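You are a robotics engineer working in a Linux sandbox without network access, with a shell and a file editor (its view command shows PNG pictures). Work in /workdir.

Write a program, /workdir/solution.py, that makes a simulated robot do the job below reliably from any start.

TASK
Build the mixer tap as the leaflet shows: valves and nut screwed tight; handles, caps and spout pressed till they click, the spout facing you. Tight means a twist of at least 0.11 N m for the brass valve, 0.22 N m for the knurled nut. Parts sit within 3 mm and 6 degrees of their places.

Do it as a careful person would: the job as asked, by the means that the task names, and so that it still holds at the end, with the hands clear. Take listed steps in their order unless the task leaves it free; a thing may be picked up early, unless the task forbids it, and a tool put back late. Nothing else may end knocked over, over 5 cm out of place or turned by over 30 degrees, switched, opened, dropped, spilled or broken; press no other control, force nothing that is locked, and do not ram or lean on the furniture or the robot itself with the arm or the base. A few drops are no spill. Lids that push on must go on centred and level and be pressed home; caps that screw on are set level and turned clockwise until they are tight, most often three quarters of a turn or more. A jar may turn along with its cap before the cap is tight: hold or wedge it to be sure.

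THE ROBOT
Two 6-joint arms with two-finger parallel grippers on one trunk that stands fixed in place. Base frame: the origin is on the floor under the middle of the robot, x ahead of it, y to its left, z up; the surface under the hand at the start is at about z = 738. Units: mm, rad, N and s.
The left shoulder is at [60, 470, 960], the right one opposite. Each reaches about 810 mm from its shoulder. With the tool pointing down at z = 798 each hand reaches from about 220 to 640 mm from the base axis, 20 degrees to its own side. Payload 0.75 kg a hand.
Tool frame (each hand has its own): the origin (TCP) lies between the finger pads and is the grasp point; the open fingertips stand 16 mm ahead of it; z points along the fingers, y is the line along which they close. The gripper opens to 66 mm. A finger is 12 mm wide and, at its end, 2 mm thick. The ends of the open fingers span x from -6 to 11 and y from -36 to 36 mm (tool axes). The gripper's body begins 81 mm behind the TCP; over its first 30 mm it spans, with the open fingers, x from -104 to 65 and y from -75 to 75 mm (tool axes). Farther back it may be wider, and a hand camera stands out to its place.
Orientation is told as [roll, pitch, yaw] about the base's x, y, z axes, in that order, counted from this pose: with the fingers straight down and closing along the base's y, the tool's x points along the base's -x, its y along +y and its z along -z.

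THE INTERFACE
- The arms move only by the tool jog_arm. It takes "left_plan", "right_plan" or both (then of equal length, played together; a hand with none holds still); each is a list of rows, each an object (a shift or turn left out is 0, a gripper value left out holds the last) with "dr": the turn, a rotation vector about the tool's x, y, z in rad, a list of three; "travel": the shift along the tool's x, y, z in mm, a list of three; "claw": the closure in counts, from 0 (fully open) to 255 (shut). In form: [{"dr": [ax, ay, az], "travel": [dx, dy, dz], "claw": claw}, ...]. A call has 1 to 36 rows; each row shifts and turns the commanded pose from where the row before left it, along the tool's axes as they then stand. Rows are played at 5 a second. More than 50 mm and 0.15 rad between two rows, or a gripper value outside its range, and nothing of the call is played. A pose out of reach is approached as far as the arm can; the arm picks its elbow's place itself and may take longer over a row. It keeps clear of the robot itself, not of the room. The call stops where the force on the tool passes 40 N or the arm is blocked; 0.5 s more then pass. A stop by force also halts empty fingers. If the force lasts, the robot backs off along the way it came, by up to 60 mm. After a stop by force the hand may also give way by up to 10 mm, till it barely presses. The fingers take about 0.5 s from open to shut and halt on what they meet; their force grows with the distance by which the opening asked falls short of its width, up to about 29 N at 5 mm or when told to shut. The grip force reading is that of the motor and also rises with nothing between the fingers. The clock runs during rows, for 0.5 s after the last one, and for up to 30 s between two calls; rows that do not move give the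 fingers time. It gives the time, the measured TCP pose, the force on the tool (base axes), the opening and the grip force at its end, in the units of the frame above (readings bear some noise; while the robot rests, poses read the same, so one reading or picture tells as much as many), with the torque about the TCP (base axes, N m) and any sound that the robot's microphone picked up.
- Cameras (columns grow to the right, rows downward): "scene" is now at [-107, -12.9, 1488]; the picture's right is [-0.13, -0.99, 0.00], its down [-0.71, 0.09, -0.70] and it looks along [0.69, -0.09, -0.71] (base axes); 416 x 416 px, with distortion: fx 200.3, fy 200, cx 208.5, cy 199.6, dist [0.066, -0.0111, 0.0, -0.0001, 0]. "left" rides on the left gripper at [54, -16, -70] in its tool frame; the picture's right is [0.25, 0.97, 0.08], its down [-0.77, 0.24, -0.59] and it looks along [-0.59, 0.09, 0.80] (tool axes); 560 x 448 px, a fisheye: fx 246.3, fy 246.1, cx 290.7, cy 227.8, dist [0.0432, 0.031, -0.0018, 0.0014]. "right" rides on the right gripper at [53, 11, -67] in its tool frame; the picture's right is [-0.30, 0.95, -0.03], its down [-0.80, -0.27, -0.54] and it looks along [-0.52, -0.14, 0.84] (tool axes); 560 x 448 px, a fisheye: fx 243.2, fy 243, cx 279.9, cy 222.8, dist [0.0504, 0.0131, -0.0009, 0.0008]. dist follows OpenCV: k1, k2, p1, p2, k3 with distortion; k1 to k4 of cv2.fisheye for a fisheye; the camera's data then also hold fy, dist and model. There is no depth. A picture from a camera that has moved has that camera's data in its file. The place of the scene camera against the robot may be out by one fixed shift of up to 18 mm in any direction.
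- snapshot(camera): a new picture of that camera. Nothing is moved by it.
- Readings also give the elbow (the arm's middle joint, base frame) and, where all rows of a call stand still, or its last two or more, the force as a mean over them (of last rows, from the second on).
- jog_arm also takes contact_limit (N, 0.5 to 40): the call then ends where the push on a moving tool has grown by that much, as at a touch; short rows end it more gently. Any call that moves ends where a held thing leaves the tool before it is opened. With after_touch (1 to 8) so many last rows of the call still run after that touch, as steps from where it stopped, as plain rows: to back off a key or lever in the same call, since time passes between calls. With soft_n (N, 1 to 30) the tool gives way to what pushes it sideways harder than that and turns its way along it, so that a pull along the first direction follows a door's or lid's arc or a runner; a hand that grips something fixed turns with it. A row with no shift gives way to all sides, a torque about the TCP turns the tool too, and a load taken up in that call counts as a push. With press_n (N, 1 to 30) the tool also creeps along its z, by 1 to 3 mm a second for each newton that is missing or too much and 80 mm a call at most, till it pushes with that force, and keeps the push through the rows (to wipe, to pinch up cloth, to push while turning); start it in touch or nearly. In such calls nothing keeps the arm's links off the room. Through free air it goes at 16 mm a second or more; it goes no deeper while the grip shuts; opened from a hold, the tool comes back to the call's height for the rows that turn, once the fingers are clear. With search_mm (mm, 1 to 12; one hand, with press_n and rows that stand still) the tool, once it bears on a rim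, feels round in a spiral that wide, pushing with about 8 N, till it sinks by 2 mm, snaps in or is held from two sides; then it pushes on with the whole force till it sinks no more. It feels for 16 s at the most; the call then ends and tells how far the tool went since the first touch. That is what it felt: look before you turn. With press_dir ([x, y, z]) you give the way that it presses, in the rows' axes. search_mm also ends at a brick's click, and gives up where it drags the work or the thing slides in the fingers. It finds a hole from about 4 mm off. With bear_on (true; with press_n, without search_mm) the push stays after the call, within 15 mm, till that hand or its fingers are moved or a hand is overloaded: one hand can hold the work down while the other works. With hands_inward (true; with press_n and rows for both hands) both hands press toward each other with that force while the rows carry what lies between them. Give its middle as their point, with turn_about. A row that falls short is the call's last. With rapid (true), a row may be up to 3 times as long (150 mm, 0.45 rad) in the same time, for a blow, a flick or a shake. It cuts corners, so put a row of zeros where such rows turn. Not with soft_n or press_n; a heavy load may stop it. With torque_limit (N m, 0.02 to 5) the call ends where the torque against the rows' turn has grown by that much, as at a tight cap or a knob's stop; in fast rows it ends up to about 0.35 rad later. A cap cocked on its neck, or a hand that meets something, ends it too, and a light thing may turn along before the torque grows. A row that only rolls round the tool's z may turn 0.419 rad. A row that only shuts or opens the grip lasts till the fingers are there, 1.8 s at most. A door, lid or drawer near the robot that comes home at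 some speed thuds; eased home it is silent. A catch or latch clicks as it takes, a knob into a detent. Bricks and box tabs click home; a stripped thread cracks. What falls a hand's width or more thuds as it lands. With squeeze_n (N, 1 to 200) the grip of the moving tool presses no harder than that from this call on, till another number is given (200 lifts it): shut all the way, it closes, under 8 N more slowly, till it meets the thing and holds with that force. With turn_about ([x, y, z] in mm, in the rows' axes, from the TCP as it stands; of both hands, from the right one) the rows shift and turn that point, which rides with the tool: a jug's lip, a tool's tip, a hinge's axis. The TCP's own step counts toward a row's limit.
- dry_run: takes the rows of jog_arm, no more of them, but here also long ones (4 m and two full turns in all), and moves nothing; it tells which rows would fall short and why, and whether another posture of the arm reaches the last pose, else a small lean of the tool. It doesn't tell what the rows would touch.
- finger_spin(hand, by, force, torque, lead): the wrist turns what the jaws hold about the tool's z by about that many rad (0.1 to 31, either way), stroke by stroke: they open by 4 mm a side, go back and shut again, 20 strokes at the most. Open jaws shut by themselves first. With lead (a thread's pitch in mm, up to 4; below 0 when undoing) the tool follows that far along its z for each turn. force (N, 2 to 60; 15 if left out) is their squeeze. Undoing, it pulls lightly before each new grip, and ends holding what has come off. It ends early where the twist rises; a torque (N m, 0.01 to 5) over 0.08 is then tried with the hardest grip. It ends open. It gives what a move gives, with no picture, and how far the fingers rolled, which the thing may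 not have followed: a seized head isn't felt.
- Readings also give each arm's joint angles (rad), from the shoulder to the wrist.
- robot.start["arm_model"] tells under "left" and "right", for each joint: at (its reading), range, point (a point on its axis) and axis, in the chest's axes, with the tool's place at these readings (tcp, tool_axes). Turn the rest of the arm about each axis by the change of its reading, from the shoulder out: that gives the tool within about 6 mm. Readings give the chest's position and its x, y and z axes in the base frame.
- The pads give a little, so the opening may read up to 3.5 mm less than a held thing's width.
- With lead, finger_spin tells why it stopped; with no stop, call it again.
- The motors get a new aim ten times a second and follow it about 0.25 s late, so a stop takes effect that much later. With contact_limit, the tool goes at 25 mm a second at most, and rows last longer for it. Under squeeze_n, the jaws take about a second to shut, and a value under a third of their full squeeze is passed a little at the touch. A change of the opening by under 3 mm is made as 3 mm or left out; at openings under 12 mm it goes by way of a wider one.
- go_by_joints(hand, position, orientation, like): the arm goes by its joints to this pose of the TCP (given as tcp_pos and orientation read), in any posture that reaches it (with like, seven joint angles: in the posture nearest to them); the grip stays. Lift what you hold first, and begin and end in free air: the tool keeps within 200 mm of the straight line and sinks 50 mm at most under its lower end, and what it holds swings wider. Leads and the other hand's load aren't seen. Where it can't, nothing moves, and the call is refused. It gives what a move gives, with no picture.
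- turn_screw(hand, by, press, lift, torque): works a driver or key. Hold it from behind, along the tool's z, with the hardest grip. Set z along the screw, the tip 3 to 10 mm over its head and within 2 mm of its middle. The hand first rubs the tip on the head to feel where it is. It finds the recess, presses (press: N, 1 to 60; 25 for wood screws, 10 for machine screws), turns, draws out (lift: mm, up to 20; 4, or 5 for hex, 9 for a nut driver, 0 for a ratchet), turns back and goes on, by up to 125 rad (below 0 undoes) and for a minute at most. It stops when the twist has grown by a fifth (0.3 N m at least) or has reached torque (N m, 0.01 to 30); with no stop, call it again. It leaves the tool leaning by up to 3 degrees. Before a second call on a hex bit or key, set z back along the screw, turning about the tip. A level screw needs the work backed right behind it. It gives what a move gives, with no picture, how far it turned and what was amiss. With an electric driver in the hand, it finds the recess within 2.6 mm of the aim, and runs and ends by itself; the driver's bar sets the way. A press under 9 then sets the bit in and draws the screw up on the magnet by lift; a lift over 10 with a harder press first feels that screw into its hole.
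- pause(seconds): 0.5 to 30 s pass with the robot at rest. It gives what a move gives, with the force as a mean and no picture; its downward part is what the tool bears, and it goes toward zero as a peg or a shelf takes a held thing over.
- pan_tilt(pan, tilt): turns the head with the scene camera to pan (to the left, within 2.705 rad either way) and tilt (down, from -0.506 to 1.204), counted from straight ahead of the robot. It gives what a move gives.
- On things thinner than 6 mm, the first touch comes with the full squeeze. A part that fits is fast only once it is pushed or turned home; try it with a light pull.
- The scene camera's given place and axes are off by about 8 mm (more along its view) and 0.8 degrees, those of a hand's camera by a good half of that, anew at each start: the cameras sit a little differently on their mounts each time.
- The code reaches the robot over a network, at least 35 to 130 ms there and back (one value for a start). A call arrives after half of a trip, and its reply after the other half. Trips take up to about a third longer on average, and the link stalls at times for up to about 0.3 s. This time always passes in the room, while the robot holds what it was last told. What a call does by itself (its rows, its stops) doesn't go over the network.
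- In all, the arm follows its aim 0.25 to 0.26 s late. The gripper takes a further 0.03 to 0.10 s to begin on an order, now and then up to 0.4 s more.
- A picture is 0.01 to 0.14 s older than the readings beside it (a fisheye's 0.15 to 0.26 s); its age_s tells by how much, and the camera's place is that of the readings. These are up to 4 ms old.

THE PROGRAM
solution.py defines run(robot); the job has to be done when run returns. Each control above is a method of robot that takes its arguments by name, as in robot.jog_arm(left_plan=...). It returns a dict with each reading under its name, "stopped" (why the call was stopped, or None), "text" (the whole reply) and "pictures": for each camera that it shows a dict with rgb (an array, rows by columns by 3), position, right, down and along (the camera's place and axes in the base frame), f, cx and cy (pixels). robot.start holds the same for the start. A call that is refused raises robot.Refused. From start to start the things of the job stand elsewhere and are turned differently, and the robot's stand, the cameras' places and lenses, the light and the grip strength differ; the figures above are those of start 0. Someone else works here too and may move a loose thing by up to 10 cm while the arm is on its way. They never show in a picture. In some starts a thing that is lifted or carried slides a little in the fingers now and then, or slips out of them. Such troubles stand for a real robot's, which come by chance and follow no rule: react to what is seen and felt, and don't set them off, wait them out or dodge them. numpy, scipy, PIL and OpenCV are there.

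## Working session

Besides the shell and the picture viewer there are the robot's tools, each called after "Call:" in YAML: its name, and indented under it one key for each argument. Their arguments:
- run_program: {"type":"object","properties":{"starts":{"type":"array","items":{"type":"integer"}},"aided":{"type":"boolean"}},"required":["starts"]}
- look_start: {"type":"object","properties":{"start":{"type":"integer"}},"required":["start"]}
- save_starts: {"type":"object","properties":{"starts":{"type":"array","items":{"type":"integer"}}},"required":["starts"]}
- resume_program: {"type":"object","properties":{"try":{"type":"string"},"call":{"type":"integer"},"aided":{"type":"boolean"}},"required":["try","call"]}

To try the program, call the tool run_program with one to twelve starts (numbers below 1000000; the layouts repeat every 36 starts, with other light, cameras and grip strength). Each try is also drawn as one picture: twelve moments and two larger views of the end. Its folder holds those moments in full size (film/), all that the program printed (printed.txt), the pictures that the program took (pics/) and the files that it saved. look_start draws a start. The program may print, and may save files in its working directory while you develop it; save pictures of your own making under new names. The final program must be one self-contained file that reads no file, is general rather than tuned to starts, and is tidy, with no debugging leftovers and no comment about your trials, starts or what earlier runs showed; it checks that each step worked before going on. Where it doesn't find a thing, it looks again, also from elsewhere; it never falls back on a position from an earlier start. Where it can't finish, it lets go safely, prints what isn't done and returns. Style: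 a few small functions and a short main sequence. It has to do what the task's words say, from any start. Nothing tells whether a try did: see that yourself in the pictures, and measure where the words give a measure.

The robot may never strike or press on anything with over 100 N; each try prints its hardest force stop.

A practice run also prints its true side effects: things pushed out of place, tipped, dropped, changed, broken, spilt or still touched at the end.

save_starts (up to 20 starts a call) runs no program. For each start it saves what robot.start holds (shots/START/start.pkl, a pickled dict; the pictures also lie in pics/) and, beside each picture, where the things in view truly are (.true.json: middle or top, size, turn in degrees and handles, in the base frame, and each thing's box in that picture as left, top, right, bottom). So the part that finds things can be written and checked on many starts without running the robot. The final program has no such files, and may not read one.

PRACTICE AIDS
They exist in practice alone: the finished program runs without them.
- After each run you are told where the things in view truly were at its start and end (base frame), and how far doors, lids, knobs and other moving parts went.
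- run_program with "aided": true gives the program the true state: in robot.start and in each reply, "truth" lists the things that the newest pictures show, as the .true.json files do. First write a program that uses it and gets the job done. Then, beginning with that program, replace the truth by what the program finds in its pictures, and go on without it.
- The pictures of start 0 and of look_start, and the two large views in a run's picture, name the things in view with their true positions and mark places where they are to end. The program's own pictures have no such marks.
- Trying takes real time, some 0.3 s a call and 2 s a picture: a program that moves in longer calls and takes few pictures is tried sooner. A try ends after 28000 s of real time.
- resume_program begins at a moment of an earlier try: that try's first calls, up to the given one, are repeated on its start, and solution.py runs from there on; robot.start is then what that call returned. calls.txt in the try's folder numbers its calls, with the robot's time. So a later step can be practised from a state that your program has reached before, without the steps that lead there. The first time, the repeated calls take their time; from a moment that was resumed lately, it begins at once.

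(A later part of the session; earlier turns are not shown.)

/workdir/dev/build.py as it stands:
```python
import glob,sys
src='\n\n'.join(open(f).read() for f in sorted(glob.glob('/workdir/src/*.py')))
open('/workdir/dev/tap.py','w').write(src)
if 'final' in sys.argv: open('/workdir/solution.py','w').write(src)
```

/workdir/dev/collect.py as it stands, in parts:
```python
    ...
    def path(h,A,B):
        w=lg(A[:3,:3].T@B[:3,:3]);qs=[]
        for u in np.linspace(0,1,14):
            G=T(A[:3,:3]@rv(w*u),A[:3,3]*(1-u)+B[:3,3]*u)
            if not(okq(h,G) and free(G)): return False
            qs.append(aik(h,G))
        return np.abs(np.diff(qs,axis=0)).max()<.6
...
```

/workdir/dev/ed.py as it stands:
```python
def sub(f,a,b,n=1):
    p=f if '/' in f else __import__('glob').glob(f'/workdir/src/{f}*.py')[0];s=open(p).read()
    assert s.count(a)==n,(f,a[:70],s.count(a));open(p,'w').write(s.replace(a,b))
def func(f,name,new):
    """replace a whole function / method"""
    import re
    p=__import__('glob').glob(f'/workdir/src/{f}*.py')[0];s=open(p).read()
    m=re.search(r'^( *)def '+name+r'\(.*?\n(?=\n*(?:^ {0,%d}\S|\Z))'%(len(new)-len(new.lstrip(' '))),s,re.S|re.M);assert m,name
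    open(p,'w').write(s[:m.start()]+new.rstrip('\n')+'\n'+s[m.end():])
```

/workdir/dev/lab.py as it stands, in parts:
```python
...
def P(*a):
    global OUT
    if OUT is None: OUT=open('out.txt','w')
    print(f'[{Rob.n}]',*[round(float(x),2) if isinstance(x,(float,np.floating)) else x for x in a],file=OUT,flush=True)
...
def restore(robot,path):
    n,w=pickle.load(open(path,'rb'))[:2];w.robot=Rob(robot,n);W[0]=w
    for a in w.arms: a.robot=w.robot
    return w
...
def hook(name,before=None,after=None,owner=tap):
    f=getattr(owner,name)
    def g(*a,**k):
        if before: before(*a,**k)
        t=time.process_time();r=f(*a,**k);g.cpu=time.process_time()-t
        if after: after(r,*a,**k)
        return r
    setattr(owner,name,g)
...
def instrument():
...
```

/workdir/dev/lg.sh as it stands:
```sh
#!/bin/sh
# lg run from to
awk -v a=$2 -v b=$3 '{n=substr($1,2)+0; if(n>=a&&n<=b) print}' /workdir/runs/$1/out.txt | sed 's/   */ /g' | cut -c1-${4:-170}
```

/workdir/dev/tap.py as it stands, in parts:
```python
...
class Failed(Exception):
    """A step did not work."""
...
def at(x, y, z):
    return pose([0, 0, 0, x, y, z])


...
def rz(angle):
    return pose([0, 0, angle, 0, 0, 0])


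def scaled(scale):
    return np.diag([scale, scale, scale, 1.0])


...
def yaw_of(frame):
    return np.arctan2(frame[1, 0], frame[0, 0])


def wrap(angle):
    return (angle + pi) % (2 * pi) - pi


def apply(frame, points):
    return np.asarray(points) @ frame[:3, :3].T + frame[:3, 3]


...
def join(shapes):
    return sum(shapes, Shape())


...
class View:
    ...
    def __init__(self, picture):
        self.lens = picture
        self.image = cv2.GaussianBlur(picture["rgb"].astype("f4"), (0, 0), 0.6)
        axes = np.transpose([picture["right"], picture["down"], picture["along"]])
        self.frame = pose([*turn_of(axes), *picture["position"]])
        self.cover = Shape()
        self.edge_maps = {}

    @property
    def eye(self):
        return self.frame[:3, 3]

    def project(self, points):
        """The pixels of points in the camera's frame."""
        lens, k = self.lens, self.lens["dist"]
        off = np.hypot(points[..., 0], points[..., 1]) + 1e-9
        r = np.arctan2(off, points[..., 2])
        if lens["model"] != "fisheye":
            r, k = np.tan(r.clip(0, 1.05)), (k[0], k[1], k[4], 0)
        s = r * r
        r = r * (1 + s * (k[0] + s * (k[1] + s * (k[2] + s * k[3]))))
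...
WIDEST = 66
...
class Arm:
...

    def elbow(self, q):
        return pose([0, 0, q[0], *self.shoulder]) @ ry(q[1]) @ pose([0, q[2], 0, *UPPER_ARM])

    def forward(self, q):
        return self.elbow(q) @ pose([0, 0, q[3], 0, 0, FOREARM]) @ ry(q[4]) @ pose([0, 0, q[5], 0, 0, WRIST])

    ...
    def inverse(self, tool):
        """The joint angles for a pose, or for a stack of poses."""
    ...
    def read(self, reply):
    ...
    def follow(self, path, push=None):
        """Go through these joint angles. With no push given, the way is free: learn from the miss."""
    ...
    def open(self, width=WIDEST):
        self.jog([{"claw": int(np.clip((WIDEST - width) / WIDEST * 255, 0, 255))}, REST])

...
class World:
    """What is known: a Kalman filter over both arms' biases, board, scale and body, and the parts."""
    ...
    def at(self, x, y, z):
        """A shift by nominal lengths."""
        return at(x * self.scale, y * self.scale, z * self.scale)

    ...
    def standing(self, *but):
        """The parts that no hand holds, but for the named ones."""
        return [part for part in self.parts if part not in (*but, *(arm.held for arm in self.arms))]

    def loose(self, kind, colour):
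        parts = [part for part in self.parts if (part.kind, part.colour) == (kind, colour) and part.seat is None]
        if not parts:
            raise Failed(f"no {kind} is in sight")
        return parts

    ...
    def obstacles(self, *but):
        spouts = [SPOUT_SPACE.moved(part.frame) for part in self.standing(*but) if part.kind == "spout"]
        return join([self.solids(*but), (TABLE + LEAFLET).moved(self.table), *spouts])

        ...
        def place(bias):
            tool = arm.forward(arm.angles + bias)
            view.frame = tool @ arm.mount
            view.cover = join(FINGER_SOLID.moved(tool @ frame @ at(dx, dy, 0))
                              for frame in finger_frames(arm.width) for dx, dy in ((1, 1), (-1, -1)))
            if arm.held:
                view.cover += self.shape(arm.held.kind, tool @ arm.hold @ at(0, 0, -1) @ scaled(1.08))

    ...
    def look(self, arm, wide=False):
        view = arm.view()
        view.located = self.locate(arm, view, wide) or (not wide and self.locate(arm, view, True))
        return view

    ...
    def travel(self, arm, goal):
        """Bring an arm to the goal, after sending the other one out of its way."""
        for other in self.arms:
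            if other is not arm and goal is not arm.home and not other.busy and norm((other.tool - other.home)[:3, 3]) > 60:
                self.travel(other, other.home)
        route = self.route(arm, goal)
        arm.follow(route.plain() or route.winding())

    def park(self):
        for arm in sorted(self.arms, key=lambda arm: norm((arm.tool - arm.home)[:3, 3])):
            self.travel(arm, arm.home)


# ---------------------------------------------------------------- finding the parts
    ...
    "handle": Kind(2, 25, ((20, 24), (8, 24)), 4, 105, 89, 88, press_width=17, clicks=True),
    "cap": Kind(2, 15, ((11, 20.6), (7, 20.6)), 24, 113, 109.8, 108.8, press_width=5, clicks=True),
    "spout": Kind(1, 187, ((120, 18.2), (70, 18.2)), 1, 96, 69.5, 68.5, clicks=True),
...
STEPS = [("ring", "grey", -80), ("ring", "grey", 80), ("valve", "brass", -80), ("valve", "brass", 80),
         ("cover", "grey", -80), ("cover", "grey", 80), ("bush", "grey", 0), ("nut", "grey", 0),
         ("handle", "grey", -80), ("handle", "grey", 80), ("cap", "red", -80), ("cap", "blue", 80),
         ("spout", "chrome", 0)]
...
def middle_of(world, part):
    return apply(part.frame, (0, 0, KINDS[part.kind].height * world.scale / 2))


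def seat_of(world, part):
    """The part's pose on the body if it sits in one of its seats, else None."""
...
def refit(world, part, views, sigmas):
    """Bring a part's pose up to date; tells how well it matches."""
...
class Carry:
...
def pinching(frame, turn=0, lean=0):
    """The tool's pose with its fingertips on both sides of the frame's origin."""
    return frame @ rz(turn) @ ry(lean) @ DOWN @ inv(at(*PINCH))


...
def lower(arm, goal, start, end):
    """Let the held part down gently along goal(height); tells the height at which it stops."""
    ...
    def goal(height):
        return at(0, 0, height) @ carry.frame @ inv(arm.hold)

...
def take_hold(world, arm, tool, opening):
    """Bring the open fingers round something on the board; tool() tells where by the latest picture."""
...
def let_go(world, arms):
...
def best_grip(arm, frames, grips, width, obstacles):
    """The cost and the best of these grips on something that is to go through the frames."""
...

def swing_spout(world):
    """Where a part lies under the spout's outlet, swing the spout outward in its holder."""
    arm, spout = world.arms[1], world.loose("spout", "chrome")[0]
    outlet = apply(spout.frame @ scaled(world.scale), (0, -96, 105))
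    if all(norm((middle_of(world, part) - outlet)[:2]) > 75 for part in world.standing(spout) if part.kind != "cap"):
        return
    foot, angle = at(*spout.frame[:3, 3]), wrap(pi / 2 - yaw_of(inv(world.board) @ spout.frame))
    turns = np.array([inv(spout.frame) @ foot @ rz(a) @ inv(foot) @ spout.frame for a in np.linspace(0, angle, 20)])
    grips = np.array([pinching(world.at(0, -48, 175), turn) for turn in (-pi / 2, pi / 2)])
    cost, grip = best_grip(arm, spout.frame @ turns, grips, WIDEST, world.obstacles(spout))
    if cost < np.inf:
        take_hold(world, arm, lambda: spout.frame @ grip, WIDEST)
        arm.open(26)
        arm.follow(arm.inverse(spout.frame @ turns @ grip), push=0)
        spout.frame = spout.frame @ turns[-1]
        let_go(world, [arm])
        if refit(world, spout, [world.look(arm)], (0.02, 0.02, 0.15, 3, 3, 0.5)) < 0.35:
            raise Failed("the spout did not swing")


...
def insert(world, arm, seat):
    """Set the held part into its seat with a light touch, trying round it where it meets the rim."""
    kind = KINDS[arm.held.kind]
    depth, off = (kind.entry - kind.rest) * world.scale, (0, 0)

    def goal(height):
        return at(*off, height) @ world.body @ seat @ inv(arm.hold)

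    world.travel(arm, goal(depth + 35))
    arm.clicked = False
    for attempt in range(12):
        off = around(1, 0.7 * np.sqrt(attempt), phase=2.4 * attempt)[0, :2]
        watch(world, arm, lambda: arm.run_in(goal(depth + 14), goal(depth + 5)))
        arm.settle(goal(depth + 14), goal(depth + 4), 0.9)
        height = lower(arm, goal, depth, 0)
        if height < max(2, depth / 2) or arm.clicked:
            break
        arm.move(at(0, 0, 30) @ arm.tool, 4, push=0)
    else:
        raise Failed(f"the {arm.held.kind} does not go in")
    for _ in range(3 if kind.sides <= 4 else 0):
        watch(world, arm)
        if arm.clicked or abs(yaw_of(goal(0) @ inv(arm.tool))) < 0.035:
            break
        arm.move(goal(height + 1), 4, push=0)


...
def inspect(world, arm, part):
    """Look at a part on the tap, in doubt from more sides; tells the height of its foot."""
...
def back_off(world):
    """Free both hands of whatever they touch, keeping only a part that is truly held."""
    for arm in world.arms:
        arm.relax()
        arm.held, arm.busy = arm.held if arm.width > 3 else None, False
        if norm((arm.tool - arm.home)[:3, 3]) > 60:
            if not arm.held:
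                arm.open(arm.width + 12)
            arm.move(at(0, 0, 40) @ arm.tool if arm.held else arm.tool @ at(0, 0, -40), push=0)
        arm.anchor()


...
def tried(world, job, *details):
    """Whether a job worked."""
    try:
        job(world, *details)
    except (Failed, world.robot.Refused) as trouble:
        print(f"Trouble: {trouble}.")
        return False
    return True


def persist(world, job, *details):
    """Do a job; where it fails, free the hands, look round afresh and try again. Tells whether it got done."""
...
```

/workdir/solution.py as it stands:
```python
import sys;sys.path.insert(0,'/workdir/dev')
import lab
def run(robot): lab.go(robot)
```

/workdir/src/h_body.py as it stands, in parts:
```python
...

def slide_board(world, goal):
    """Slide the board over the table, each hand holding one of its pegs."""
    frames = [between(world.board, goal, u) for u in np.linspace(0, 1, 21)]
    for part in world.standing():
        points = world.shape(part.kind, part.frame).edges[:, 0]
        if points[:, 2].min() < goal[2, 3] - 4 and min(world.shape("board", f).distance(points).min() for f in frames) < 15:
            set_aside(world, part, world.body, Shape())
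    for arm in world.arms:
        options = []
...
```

```bash
cd /workdir && cat > tmp/e.py <<'E'
import sys;sys.path.insert(0,'dev')
from ed import *
sub('d','''    def elbow(self, q):''','''    @property
    def from_home(self):
        return norm((self.tool - self.home)[:3, 3])

    def elbow(self, q):''')
sub('e','''not other.busy and norm((other.tool - other.home)[:3, 3]) > 60:''','''not other.busy and other.from_home > 60:''')
func('e','park','''    def park(self):
        for arm in sorted(self.arms, key=lambda arm: arm.from_home):
            if arm.from_home > 60:
                self.travel(arm, arm.home)
''')
sub('i','''if norm((arm.tool - arm.home)[:3, 3]) > 60:''','''if arm.from_home > 60:''')
E
python tmp/e.py && python dev/build.py
```

```text
(no output)
```

Call:
run_program:
  starts: [110,137]
  aided: true

```text
start 110: the program ran to its end; ended at 1999 s after 997 calls; force stops 1, the hardest at 49 N; side effects: none; picture: runs/032_start110/film.png
truly, at the start (base frame, mm): tap body middle [493.0, -51.0, 783.0], turned -140.0 degrees; trim ring middle [384.0, 101.0, 755.0], turned -85.0 degrees; valve cover middle [382.0, 239.0, 757.0], turned 40.0 degrees; trim ring middle [416.0, -251.0, 755.0], turned -85.0 degrees; valve cover middle [365.0, -398.0, 752.0], turned -120.0 degrees; nylon bush middle [463.0, 242.0, 757.0], turned 159.0 degrees; brass valve middle [504.0, 79.0, 754.0], turned -126.0 degrees; cross handle middle [424.0, 329.0, 744.0], turned 13.0 degrees; red cap middle [377.0, 175.0, 758.0], turned -85.0 degrees; brass valve middle [449.0, -214.0, 754.0], turned -157.0 degrees; cross handle middle [579.0, -301.0, 755.0], turned 101.0 degrees; blue cap middle [422.0, -325.0, 758.0], turned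 6.0 degrees; knurled nut middle [544.0, 155.0, 755.0], turned -61.0 degrees; curved spout middle [488.0, -389.0, 831.0], turned -85.0 degrees; tap parts board middle [488.0, -67.0, 752.0], turned -85.0 degrees
truly, at the end (base frame, mm): tap body middle [502.0, -65.0, 783.0], turned -90.0 degrees; trim ring middle [502.0, 10.0, 795.0], turned -100.0 degrees; valve cover middle [502.0, -139.0, 812.0], turned 2.0 degrees; trim ring middle [501.0, -139.0, 795.0], turned -55.0 degrees; valve cover middle [502.0, 10.0, 812.0], turned -141.0 degrees; cross handle middle [502.0, 10.0, 838.0], turned -1.0 degrees; red cap middle [502.0, 10.0, 852.0], turned -95.0 degrees; cross handle middle [502.0, -139.0, 838.0], turned 89.0 degrees; blue cap middle [502.0, -139.0, 852.0], turned -56.0 degrees; knurled nut middle [502.0, -65.0, 822.0], turned 89.0 degrees; curved spout middle [458.0, -65.0, 894.0], turned -89.0 degrees

start 137: the program ran to its end; ended at 1595 s after 782 calls; force stops 1, the hardest at 41 N; side effects: none; picture: runs/032_start137/film.png
truly, at the start (base frame, mm): tap body middle [401.0, -27.0, 788.0], turned -101.0 degrees; trim ring middle [399.0, 159.0, 759.0], turned -92.0 degrees; valve cover middle [601.0, 5.0, 761.0], turned -154.0 degrees; trim ring middle [386.0, -206.0, 759.0], turned -92.0 degrees; valve cover middle [545.0, -275.0, 761.0], turned 0.0 degrees; nylon bush middle [424.0, 266.0, 761.0], turned 70.0 degrees; brass valve middle [502.0, 190.0, 758.0], turned 20.0 degrees; cross handle middle [565.0, 252.0, 759.0], turned -101.0 degrees; red cap middle [402.0, 236.0, 762.0], turned -132.0 degrees; brass valve middle [342.0, -342.0, 758.0], turned -54.0 degrees; cross handle middle [609.0, -143.0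, 759.0], turned -53.0 degrees; blue cap middle [383.0, -283.0, 762.0], turned -92.0 degrees; knurled nut middle [531.0, 339.0, 759.0], turned -96.0 degrees; curved spout middle [442.0, -357.0, 837.0], turned -92.0 degrees; tap parts board middle [484.0, -27.0, 756.0], turned -92.0 degrees
truly, at the end (base frame, mm): tap body middle [409.0, -39.0, 788.0], turned -89.0 degrees; trim ring middle [408.0, 38.0, 801.0], turned -104.0 degrees; valve cover middle [408.0, 38.0, 819.0], turned -135.0 degrees; trim ring middle [411.0, -116.0, 801.0], turned -73.0 degrees; valve cover middle [411.0, -116.0, 819.0], turned 42.0 degrees; cross handle middle [410.0, -116.0, 844.0], turned -180.0 degrees; red cap middle [407.0, 38.0, 859.0], turned 168.0 degrees; cross handle middle [407.0, 38.0, 844.0], turned -1.0 degrees; blue cap middle [410.0, -116.0, 859.0], turned -60.0 degrees; knurled nut middle [409.0, -39.0, 828.0], turned 154.0 degrees; curved spout middle [363.0, -40.0, 903.0], turned -89.0 degrees
```

```bash
cd /workdir && python dev/sum.py runs/032_*
```

```text
##### 032_start110 grip 31.0
   [70] found 13 spo0 bus70 han53 rin67 rin68 cov56 nut60 han56 cov53t28 val55t89 val54t89 cap88 cap90 cpu 22
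 |[70]body relay L. relay R29/20. slid turn51 relay R. turn50 |[181]ring R. lv2 |[207]ring R. lv1 |[230]valve R40/50............
   [354] !! Trouble: the valve does not go in.
 relay R46/47.
   [421] found 13 spo0 cap93 cap90 bus70 cov59 nut58 cov57 val55t89 val55t90 han55 han54 cpu 17
 |[421]valve R40/50. lv6 lv-1 tw0.33 |[499]valve R30/60. lv6 lv-0 tw0.28 |[573]cover R. lv-1 |[599]cover R11/10. lv-1 |[626]bush R20/20. lv14
   [664]    >> jog_arm stopped in row 3 (right hand): the force on the tool passed its limit at 49 N (the readings are from after the stop)
 pushF5 lv0 |[669]nut R. lv7 lv-1 tw0.58 |[756]handle R. pushT21 lv1 y-1t0 |[786]handle R. pushT22 lv0 y-1t0 |[817]cap R. pushT16 lv1 |[840]cap R20/20
   [849] !! Trouble: the fingers missed the cap.
   [909] found 13 spo0 cap91 cpu 14
 |[909]cap R20/20. pushT21 lv3 |[935]spout R. pushT19 lv-1 y1t0 slid
   [997] END t 1999.5 cpu 192.96
##### 032_start137 grip 33.2
   [70] found 13 spo0 bus73 rin73 rin64 han48 han56 nut63 cov52 cov54 val58t90 val55t90 cap89 cap90 cpu 26
 |[84]body slid turn10 |[138]ring R... lv2 |[177]ring R. lv2 |[203]valve relay L. L50/40. lv5 lv-0 tw0.34 |[299]valve relay R21/10. R50/40. lv5 lv0 tw0.45 |[388]cover R. lv-0 |[416]cover R. lv-1 |[442]bush L30/30.. lv13
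   [493]    >> jog_arm stopped in row 3 (right hand): the force on the tool passed its limit at 41 N (the readings are from after the stop)
 pushF4 lv-0 |[498]nut L30/30. lv4 lv3 tw0.47 |[577]handle R. pushT21 lv-0 y-2t0 |[605]handle L51/50 wind.. pushT25 lv-1 y-1t0 |[653]cap L20/20. pushT24 lv-2 |[680]cap R.. pushT13 lv2 |[713]spout R.. pushT18 lv-1 y0t0 slid
   [782] END t 1595.0 cpu 131.26
```

View /workdir/runs/032_start110/film.png

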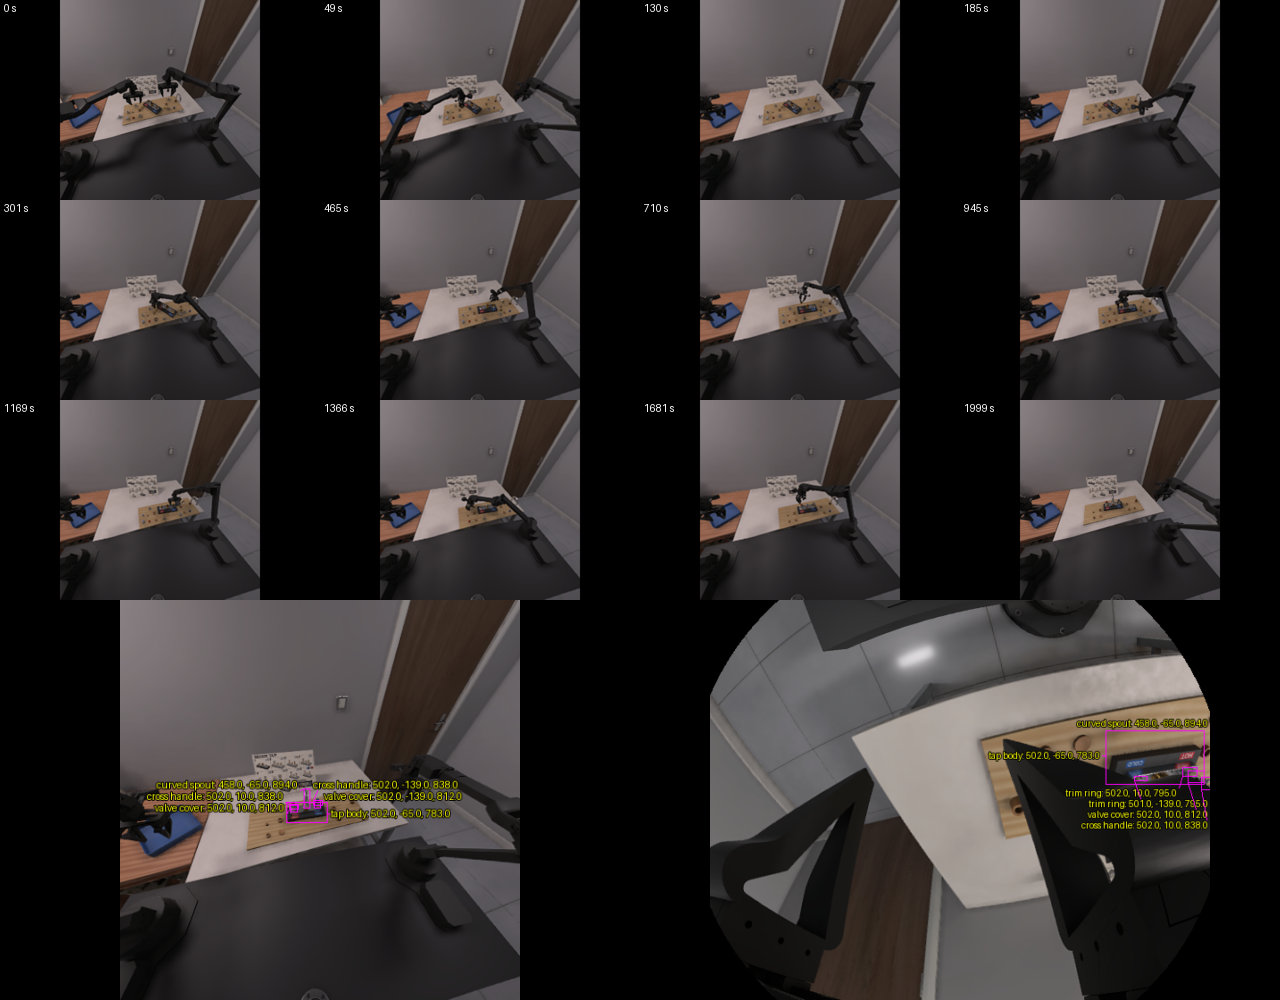

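```bash
cd /workdir && dev/lg.sh 032_start110 230 300; echo ...; dev/lg.sh 032_start110 421 450; echo ...;  dev/lg.sh 032_start110 838 850;  dev/lg.sh 032_start110 909 997
```

```text
[230] refit 0.7 ring [80.2 -0.5 51.8] y120 t1.0 T[80.9 0.3 50.7] y35 t0
[230] level 1.42 False
[230] == valve -80 t 457.4
[230] pick right cost 10.09 leans 40 50 valve [13.3 99.9 11.2] y91 t90.0 T[39.3 98.9 0. ] y92 t90
[233] refit 0.51 valve [13.2 99.1 10.6] y91 t89.1 T[39.3 98.9 0. ] y92 t90
[235] refit 0.47 valve [14.8 98.3 10.5] y92 t88.9 T[39.3 98.9 0. ] y92 t90
[238] shut 22.2 30.8 [-6.4 -1.6 1.3]
[239] got -1.34 [ 0.1 0.3 -0.7 -0.3 -0.3 -0.4]
[241] hold 0.46 0.74 [-11.2 0.2 22.8] valve [-79.5 1.6 99.4] y-31 t0.9 T[-79.9 0.8 97.1] y-30 t1
[243] hold 0.5 0.73 [-11.2 0.2 22.5] valve [-80.6 -0.5 66.7] y-30 t0.1 T[-80.9 -2.5 63.7] y-29 t2
[247] lower 3.2 of 3.34 [-3.2 -2.3 9.1] valve [-79.9 0.7 60.9] y-30 t0.1 T[-79.8 -0.3 58.3] y-27 t0
[249] hold 0.51 0.75 [-11.7 -0.1 22.8] valve [-79. 0. 89.6] y-30 t1.2 T[-79.8 -0.3 87.4] y-26 t0
[251] hold 0.52 0.73 [-11.3 0.3 23.2] valve [-80.2 -2. 65.1] y-30 t0.9 T[-79.8 -2.5 63.7] y-26 t1
[255] lower 2.5 of 3.34 [-0.1 -2.2 8.9] valve [-80.7 -0.2 60.1] y-30 t0.1 T[-79.8 -0.3 58.3] y-21 t0
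[257] hold 0.54 0.73 [-12. -0.1 23. ] valve [-80.2 0.9 89. ] y-30 t1.2 T[-79.9 0.8 87.4] y-20 t0
[259] hold 0.55 0.71 [-11.8 -0.2 22.4] valve [-78.2 1. 67.5] y-31 t0.4 T[-78.8 -0.3 64.7] y-20 t1
[266] lower 2.8 of 3.34 [-4.8 -4.3 9.2] valve [-79.8 0.3 60.4] y-30 t0.5 T[-79.8 -0.3 58.3] y-13 t0
[268] hold 0.54 0.73 [-12.2 -0. 22. ] valve [-80.9 2.3 91.5] y-30 t0.8 T[-80.9 0.7 88.5] y3 t2
[270] hold 0.58 0.71 [-12.2 0. 22. ] valve [-80.3 -2.4 65.2] y-30 t0.7 T[-80.9 -3.6 62.6] y3 t1
[276] lower 5.42 of 3.34 [-11.3 -8.3 10.6] valve [-80.5 1. 63.3] y-30 t0.1 T[-80.9 -0.3 60.4] y3 t2
[278] hold 0.57 0.73 [-12.1 0.3 21.9] valve [-82.4 5.5 96.3] y-30 t1.0 T[-83.1 2.9 93.9] y2 t2
[280] hold 0.6 0.72 [-12.2 0.2 22. ] valve [-80. -1.5 66.1] y-30 t0.1 T[-80.9 -3.6 63.7] y2 t1
[289] lower 3.17 of 3.34 [ 0.7 -1.1 8.3] valve [-79.8 0.4 60.9] y-30 t0.1 T[-79.8 0. 58.3] y1 t0
[291] hold 0.58 0.72 [-12.5 0. 22.3] valve [-80.8 2.7 90.4] y-30 t0.7 T[-80.9 2.2 88.5] y0 t0
[293] hold 0.62 0.72 [-12.4 0.1 22.3] valve [-79.2 1.7 66.7] y-30 t0.4 T[-79.8 0. 64.7] y1 t1
[297] lower 3.05 of 3.34 [ 2.1 -0.6 8.5] valve [-79.7 1.4 60.7] y-30 t0.3 T[-79.8 0. 58.3] y0 t0
[299] hold 0.57 0.72 [-12.3 0.3 22.4] valve [-80.6 3.2 92. ] y-30 t0.7 T[-80.9 3.2 89.5] y0 t0
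...
[421] survey 26 [68. 67. 70. 77. 68. 67. 74. 75. 68. 69. 70. 70. 67. 73. 75. 73. 61. 72. 65. 68. 70. 73. 70. 70. 77. 71.] [ 405.3 -239.3 746.7 -1.5 0.9 419.3 -225.6 -1.6]
[421] found 13 spo0 cap93 cap90 bus70 cov59 nut58 cov57 val55t89 val55t90 han55 han54 cpu 17
[421] == valve -80 t 827.2
[421] pick right cost 10.04 leans 40 50 valve [ 85.1 112.8 10.5] y87 t89.7 T[107.9 111.1 0. ] y88 t90
[424] refit 0.51 valve [ 82.8 115.2 10.7] y86 t89.9 T[107.9 111.1 0. ] y88 t90
[426] refit 0.51 valve [ 83.8 114.5 10.7] y86 t89.8 T[107.9 111.1 0. ] y88 t90
[432] shut 22.2 31.5 [-6.2 -0.4 2.7]
[433] got -1.3 [ 0. 0.2 -0.2 0.1 -0.1 0. ]
[435] hold 0.48 0.74 [-10.5 -0.1 21.4] valve [-80.4 -0.4 97.7] y-30 t0.5 T[-80.9 -1.1 97.1] y-27 t0
[437] hold 0.52 0.72 [-10.3 -0. 21.2] valve [-79.6 -2.1 65.2] y-30 t0.7 T[-80.9 -2.2 64.7] y-27 t0
[441] lower 1.29 of 3.33 [-9.9 -7. 8.9] valve [-79.5 0.5 58.8] y-30 t0.0 T[-80.9 0. 58.3] y-26 t0
[445] refit 0.52 valve [-79.6 -0.3 56.9] y-30 t0.7 T[-80.9 0. 58.3] y-26 t0
[445] level 5.67 False
...
[840] refit 0.79 cap [-79.3 -0.5 109.9] y75 t0.4 T[-79.8 0. 109. ] y-5 t0
[840] level 1.1 True
[840] == cap 80 t 1678.8
[840] pick right cost 2.01 leans 20 20 cap [287.1 -89.6 7.2] y92 t0.9 T[-79.8 0. 109. ] y-5 t0
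[843] refit 0.79 cap [289.8 -88.8 7.4] y92 t1.0 T[288. -87.4 7.6] y96 t0
[845] refit 0.74 cap [290.7 -88.5 7.5] y92 t1.1 T[288. -87.4 7.6] y96 t0
[849] shut 23.7 31.0 [-1.8 0.3 3.1]
[849] !! Trouble: the fingers missed the cap.
[909] survey 26 [68. 71. 69. 75. 68. 66. 73. 73. 70. 69. 68. 71. 69. 74. 73. 75. 62. 71. 66. 67. 69. 70. 70. 70. 79. 73.] [ 404.7 -239.4 746.8 -1.5 0.9 418.2 -225.5 -1.6]
[909] found 13 spo0 cap91 cpu 14
[909] == cap 80 t 1796.9
[909] pick right cost 2.06 leans 20 20 cap [292.1 -86.4 7.2] y93 t0.9 T[288. -87.4 7.6] y96 t0
[912] refit 0.79 cap [290.2 -88.9 7.4] y92 t1.0 T[288. -87.4 7.6] y96 t0
[914] refit 0.76 cap [290.4 -89. 7.4] y92 t1.1 T[288. -87.4 7.6] y96 t0
[917] shut 17.8 31.0 [ 0.4 0.8 10.6]
[918] got -1.26 [ 0. 1.2 0. 0.1 -0.2 0.1]
[920] hold 0.66 0.74 [-1.5 0.2 19.5] cap [ 79.1 2.3 150.3] y30 t0.2 T[ 79.8 2.2 148.9] y33 t0
[922] hold 0.74 0.73 [-1.5 0.2 19.3] cap [ 80.5 -0.7 119.1] y30 t0.1 T[ 82. 0. 117.6] y33 t1
[926] lower 1.51 of 2.96 [ 0.7 1.1 13.6] cap [ 79.6 0.3 111.4] y30 t0.2 T[ 79.8 1.1 110. ] y33 t0
[931] >> jog_arm heard: snap
[931] push True [ 5.3 3.4 21.8] cap [ 79.7 -0.3 109.5] y30 t0.1 T[ 79.8 0. 109. ] y34 t0
[931] relax from [ 5.3 3.4 21.8] -0.08 18.1
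[935] refit 0.79 cap [ 79. 0.1 111.4] y30 t0.6 T[ 79.8 0. 109. ] y34 t0
[935] level 2.65 True
[935] == spout 0 t 1863.5
[935] pick right cost 1.93 leans 3 0 spout [352.5 35.4 2. ] y5 t3.3 T[357.1 -16.2 -3.2] y4 t3
[938] refit 0.61 spout [354.3 35.1 1.8] y4 t3.0 T[357.1 -16.2 -3.2] y4 t3
[940] refit 0.59 spout [355. 35.4 1.7] y5 t2.9 T[357.1 -16.2 -3.2] y4 t3
[943] shut 16.6 30.8 [3.5 0.2 2.9]
[944] got -0.24 [-0. -0.3 0.9 -0.1 0. -0. ]
[947] hold 0.61 0.74 [ 3. 0.1 120.9] spout [ 0.2 -1.6 132.9] y-0 t0.2 T[ -1.1 -49.6 132.7] y-1 t1
[949] hold 0.64 0.74 [ 3.1 0.1 120.8] spout [ -0.4 -0.7 100.3] y-0 t0.3 T[ 0. -48.5 100.3] y0 t1
[957] lower -1.34 of 24.52 [ 1.8 0.7 13.7] spout [-0.8 1.5 68.1] y0 t0.5 T[ 0. -46.4 69. ] y1 t0
[958] hold 0.6 0.72 [ 0.9 0.2 121.7] spout [-0.5 -0.9 67.3] y-0 t0.5 T[ 0. -46.4 69. ] y1 t0
[962] >> jog_arm heard: snap
[962] push True [ 3.4 3.3 19.9] spout [ 0.4 -1. 66.2] y-0 t0.6 T[ 1.1 -47.5 69. ] y1 t0
[962] relax from [ 3.4 3.3 19.9] -0.02 16.6
[966] refit 0.6 spout [-0.3 -0.6 67.6] y1 t0.7 T[ 1.1 -47.5 69. ] y1 t0
[966] level -0.95 True
[966] slide by [ 83.1 171.9] to [486. -66.1]
[981] shut 24.4 30.9 [ 0.2 -1.2 1.7]
[982] shut 31.1 30.8 [1.2 0.7 3.4]
[995] slid [499.7 -63.1] -89.54 [485.3 -73.6] -84.66 [([502.0, -65.0], -90.0, 0), ([488.0, -74.0], -85.0, 0)]
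[997] END t 1999.5 cpu 192.96
```

```bash
cd /workdir && cat > tmp/e.py <<'E'
import sys;sys.path.insert(0,'dev')
from ed import *
sub('i','''    arm.clicked = False
    for attempt in range(12):''','''    arm.clicked, heights = False, []
    for attempt in range(12):''')
sub('i','''        height = lower(arm, goal, depth, 0)
        if height < max(2, depth / 2) or arm.clicked:''','''        heights.append(lower(arm, goal, depth, 0))
        if heights[-1] < max(2, depth / 2, max(heights) - depth / 2) or arm.clicked:''')
sub('i','goal(height + 1), 4','goal(heights[-1] + 1), 4')
sub('f','((11, 20.6), (7, 20.6))','((12, 20.6), (7, 20.6))')
func('h','swing_spout','''def swivel(world, spout, angle):
    """Turn the standing spout about its foot, with the fingers as a fork over its arch."""
    foot = at(*spout.frame[:3, 3])
    turns = np.array([inv(spout.frame) @ foot @ rz(a) @ inv(foot) @ spout.frame for a in np.linspace(0, angle, 20)])
    grips = np.array([pinching(world.at(0, -48, 175), turn, lean) for turn in (-pi / 2, pi / 2) for lean in (-0.3, 0, 0.3)])
    cost, grip, arm = min(((*best_grip(arm, spout.frame @ turns, grips, WIDEST, world.obstacles(spout)), arm)
                           for arm in world.arms), key=lambda option: option[0])
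    if cost == np.inf:
        raise Failed("the spout's arch is out of reach")
    take_hold(world, arm, lambda: spout.frame @ grip, WIDEST)
    arm.open(20 if spout.fast else 26)
    arm.follow(arm.inverse(spout.frame @ turns @ grip), push=0)
    spout.frame = spout.frame @ turns[-1]
    spout.seat = seat_of(world, spout)
    let_go(world, [arm])
    return arm


def swing_spout(world):
    """Where a part lies under the spout's outlet, swing the spout outward in its holder."""
    spout = world.loose("spout", "chrome")[0]
    outlet = apply(spout.frame @ scaled(world.scale), (0, -96, 105))
    if any(norm((middle_of(world, part) - outlet)[:2]) < 75 for part in world.standing(spout) if part.kind != "cap"):
        arm = swivel(world, spout, wrap(pi / 2 - yaw_of(inv(world.board) @ spout.frame)))
        if refit(world, spout, [world.look(arm)], (0.02, 0.02, 0.15, 3, 3, 0.5)) < 0.35:
            raise Failed("the spout did not swing")
''')
E
python tmp/e.py && python dev/build.py && dev/lg.sh 032_start137 70 84 && cat > solution.py <<'E'
import sys;sys.path.insert(0,'/workdir/dev')
import lab,tap
from tap import *
def run(robot):
    lab.instrument();w=lab.restore(robot,'/workdir/runs/032_start110/state_966.pkl')
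    s=[p for p in w.parts if p.kind=='spout'][0]
    for a in (0.12,None):
        a=a or -yaw_of(s.seat)
        lab.hook('follow',after=lambda r,a,path,push=None:push==0 and lab.P('   f',a.force,a.twist,a.width,(a.tool-a.forward(path[-1]))[:3,3]),owner=Arm)
        arm=tap.swivel(w,s,a);tap.inspect(w,arm,s)
E
```

```text
[70] survey 26 [74. 77. 75. 65. 58. 59. 63. 71. 71. 74. 72. 71. 70. 70. 66. 67. 70. 63. 50. 54. 67. 71. 69. 64. 62. 60.] [490.5 -23.3 748.2 -1.6 1. 407.2 -20.9 4.5]
[70] found 13 spo0 bus73 rin73 rin64 han48 han56 nut63 cov52 cov54 val58t90 val55t90 cap89 cap90 cpu 26
[84] refit 0.51 spout [326. 155.6 1.8] y76 t3.0 T[370.7 143.5 -2.1] y76 t3
[84] == body t 161.3
[84] slide by [ -85.2 -116.8] to [ 407.4 -141.1]
```

Call:
resume_program:
  try: "032_start110"
  call: 966
  aided: true

```text
start 110: the program ran to its end; ended at 1985 s after 29 calls; force stops 1, the hardest at 49 N; side effects: tap board was pushed out of place; picture: runs/033_start110/film.png
truly, at the start (base frame, mm): tap body middle [493.0, -51.0, 783.0], turned -140.0 degrees; trim ring middle [384.0, 101.0, 755.0], turned -85.0 degrees; valve cover middle [382.0, 239.0, 757.0], turned 40.0 degrees; trim ring middle [416.0, -251.0, 755.0], turned -85.0 degrees; valve cover middle [365.0, -398.0, 752.0], turned -120.0 degrees; nylon bush middle [463.0, 242.0, 757.0], turned 159.0 degrees; brass valve middle [504.0, 79.0, 754.0], turned -126.0 degrees; cross handle middle [424.0, 329.0, 744.0], turned 13.0 degrees; red cap middle [377.0, 175.0, 758.0], turned -85.0 degrees; brass valve middle [449.0, -214.0, 754.0], turned -157.0 degrees; cross handle middle [579.0, -301.0, 755.0], turned 101.0 degrees; blue cap middle [422.0, -325.0, 758.0], turned 6.0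 degrees; knurled nut middle [544.0, 155.0, 755.0], turned -61.0 degrees; curved spout middle [488.0, -389.0, 831.0], turned -85.0 degrees; tap parts board middle [488.0, -67.0, 752.0], turned -85.0 degrees
truly, at the end (base frame, mm): tap body middle [421.0, -231.0, 783.0], turned -90.0 degrees; trim ring middle [421.0, -157.0, 795.0], turned -100.0 degrees; valve cover middle [421.0, -305.0, 812.0], turned 2.0 degrees; trim ring middle [420.0, -305.0, 795.0], turned -55.0 degrees; valve cover middle [422.0, -156.0, 812.0], turned -141.0 degrees; nylon bush middle [421.0, -231.0, 817.0], turned 109.0 degrees; brass valve middle [421.0, -157.0, 817.0], turned -7.0 degrees; cross handle middle [421.0, -157.0, 838.0], turned -1.0 degrees; red cap middle [421.0, -157.0, 852.0], turned -95.0 degrees; brass valve middle [421.0, -306.0, 817.0], turned 12.0 degrees; cross handle middle [421.0, -306.0, 838.0], turned 89.0 degrees; blue cap middle [421.0, -306.0, 852.0], turned -56.0 degrees; knurled nut middle [421.0, -231.0, 822.0], turned 89.0 degrees; curved spout middle [377.0, -232.0, 894.0], turned -89.0 degrees; tap parts board middle [407.0, -241.0, 752.0], turned -85.0 degrees
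```

```bash
cd /workdir && dev/lg.sh 033_start110 0 2000 | uniq; cat runs/033_start110/printed.txt | head; ls runs/033_start110
```

```text
[974] f [ 4.3 7. -0.1] -0.07 21.1 [-0.5 2.8 -0.1]
[981] refit 0.65 spout [ 0. 1. 64.8] y1 t0.7 T[ 1.1 -47.5 69. ] y1 t0
[981] level -3.72 True
[988] f [-3. -3.4 -1.9] 0.0 20.4 [1.2 0.7 0.7]
[995] refit 0.65 spout [ 1.1 0.9 64.1] y1 t0.8 T[ 1.1 -47.5 69. ] y1 t0
[995] level -4.39 True
calls.txt
film
film.png
out.txt
pics
printed.txt
solution.py
state_981.pkl
state_995.pkl
```

```bash
cd /workdir && cat > tmp/e.py <<'E'
import sys,re;sys.path.insert(0,'dev')
from ed import *
s=open('src/h_body.py').read()
a=s.index('def swivel(');b=s.index('def slide_board(')
s=s[:a]+'''def swing_spout(world):
    """Where a part lies under the spout's outlet, swing the spout outward, with the fingers as a fork."""
    arm, spout = world.arms[1], world.loose("spout", "chrome")[0]
    outlet = apply(spout.frame @ scaled(world.scale), (0, -96, 105))
    if all(norm((middle_of(world, part) - outlet)[:2]) > 75 for part in world.standing(spout) if part.kind != "cap"):
        return
    foot, angle = at(*spout.frame[:3, 3]), wrap(pi / 2 - yaw_of(inv(world.board) @ spout.frame))
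    turns = np.array([inv(spout.frame) @ foot @ rz(a) @ inv(foot) @ spout.frame for a in np.linspace(0, angle, 20)])
    grips = np.array([pinching(world.at(0, -48, 175), turn) for turn in (-pi / 2, pi / 2)])
    cost, grip = best_grip(arm, spout.frame @ turns, grips, WIDEST, world.obstacles(spout))
    if cost < np.inf:
        take_hold(world, arm, lambda: spout.frame @ grip, WIDEST)
        arm.open(26)
        arm.follow(arm.inverse(spout.frame @ turns @ grip), push=0)
        spout.frame = spout.frame @ turns[-1]
        let_go(world, [arm])
        if refit(world, spout, [world.look(arm)], (0.02, 0.02, 0.15, 3, 3, 0.5)) < 0.35:
            raise Failed("the spout did not swing")


'''+s[b:]
open('src/h_body.py','w').write(s)
sub('i','except (Failed, world.robot.Refused) as trouble:','except (Failed, ValueError, world.robot.Refused) as trouble:')
func('i','run','''def run(robot):
    world, left = World(robot), list(STEPS)
    if tried(world, prepare):
        persist(world, swing_spout)
        if not persist(world, face_front):
            print("Not done: the body does not face the robot.")
        while left and persist(world, mount, *left[0]):
            left.pop(0)
        if not persist(world, unload):
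            print("Not done: a hand still holds a part.")
        if not persist(world, put_back):
            print("Not done: the board is not back in its place.")
    tried(world, World.park)
    if left:
        print("Not mounted:", ", ".join(name for name, _, _ in left))
''')
E
python tmp/e.py && python dev/build.py final && python -c "import solution"
```

```text
(no output)
```

Call:
run_program:
  starts: [108]

```text
start 108: the program ran to its end; ended at 2206 s after 1162 calls; force stops 0; side effects: tap board was pushed out of place; picture: runs/034_start108/film.png
truly, at the start (base frame, mm): tap body middle [472.0, -117.0, 791.0], turned -107.0 degrees; trim ring middle [416.0, 85.0, 762.0], turned -97.0 degrees; valve cover middle [610.0, -61.0, 763.0], turned 89.0 degrees; trim ring middle [374.0, -277.0, 762.0], turned -97.0 degrees; valve cover middle [523.0, -340.0, 763.0], turned -20.0 degrees; nylon bush middle [483.0, 225.0, 763.0], turned -135.0 degrees; brass valve middle [381.0, -39.0, 761.0], turned -107.0 degrees; cross handle middle [555.0, 133.0, 762.0], turned -59.0 degrees; red cap middle [425.0, 161.0, 764.0], turned -97.0 degrees; brass valve middle [606.0, 28.0, 761.0], turned 46.0 degrees; cross handle middle [571.0, -233.0, 762.0], turned 132.0 degrees; blue cap middle [365.0, -353.0, 764.0], turned -97.0 degrees; knurled nut middle [508.0, 257.0, 762.0], turned 158.0 degrees; curved spout middle [418.0, -431.0, 840.0], turned -97.0 degrees; tap parts board middle [485.0, -106.0, 759.0], turned -97.0 degrees
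truly, at the end (base frame, mm): tap body middle [402.0, -47.0, 791.0], turned -90.0 degrees; trim ring middle [402.0, 29.0, 803.0], turned -104.0 degrees; valve cover middle [541.0, 10.0, 763.0], turned 89.0 degrees; trim ring middle [403.0, -124.0, 803.0], turned -103.0 degrees; valve cover middle [456.0, -269.0, 763.0], turned -19.0 degrees; nylon bush middle [412.0, 295.0, 763.0], turned -135.0 degrees; brass valve middle [402.0, 29.0, 826.0], turned 16.0 degrees; cross handle middle [484.0, 203.0, 762.0], turned -59.0 degrees; red cap middle [354.0, 231.0, 764.0], turned -96.0 degrees; brass valve middle [536.0, 99.0, 761.0], turned 46.0 degrees; cross handle middle [503.0, -162.0, 762.0], turned 133.0 degrees; blue cap middle [298.0, -284.0, 764.0], turned -96.0 degrees; knurled nut middle [436.0, 328.0, 762.0], turned 159.0 degrees; curved spout middle [351.0, -362.0, 840.0], turned -96.0 degrees
Trouble: the valve can't be taken where it lies.
Trouble: the valve can't be taken where it lies.
Trouble: the valve can't be taken where it lies.
Trouble: the valve can't be taken where it lies.
Trouble: the valve can't be taken where it lies.
Trouble: the valve can't be taken where it lies.
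Trouble: the valve can't be taken where it lies.
Trouble: the valve can't be taken where it lies.
Trouble: the valve can't be taken where it lies.
Trouble: the valve can't be taken where it lies.
Trouble: the valve can't be taken where it lies.
Trouble: the valve can't be taken where it lies.
Trouble: the valve can't be taken where it lies.
Trouble: the valve can't be taken where it lies.
Not done: the board is not back in its place.
Not mounted: valve, cover, cover, bush, nut, handle, handle, cap, cap, spout
```

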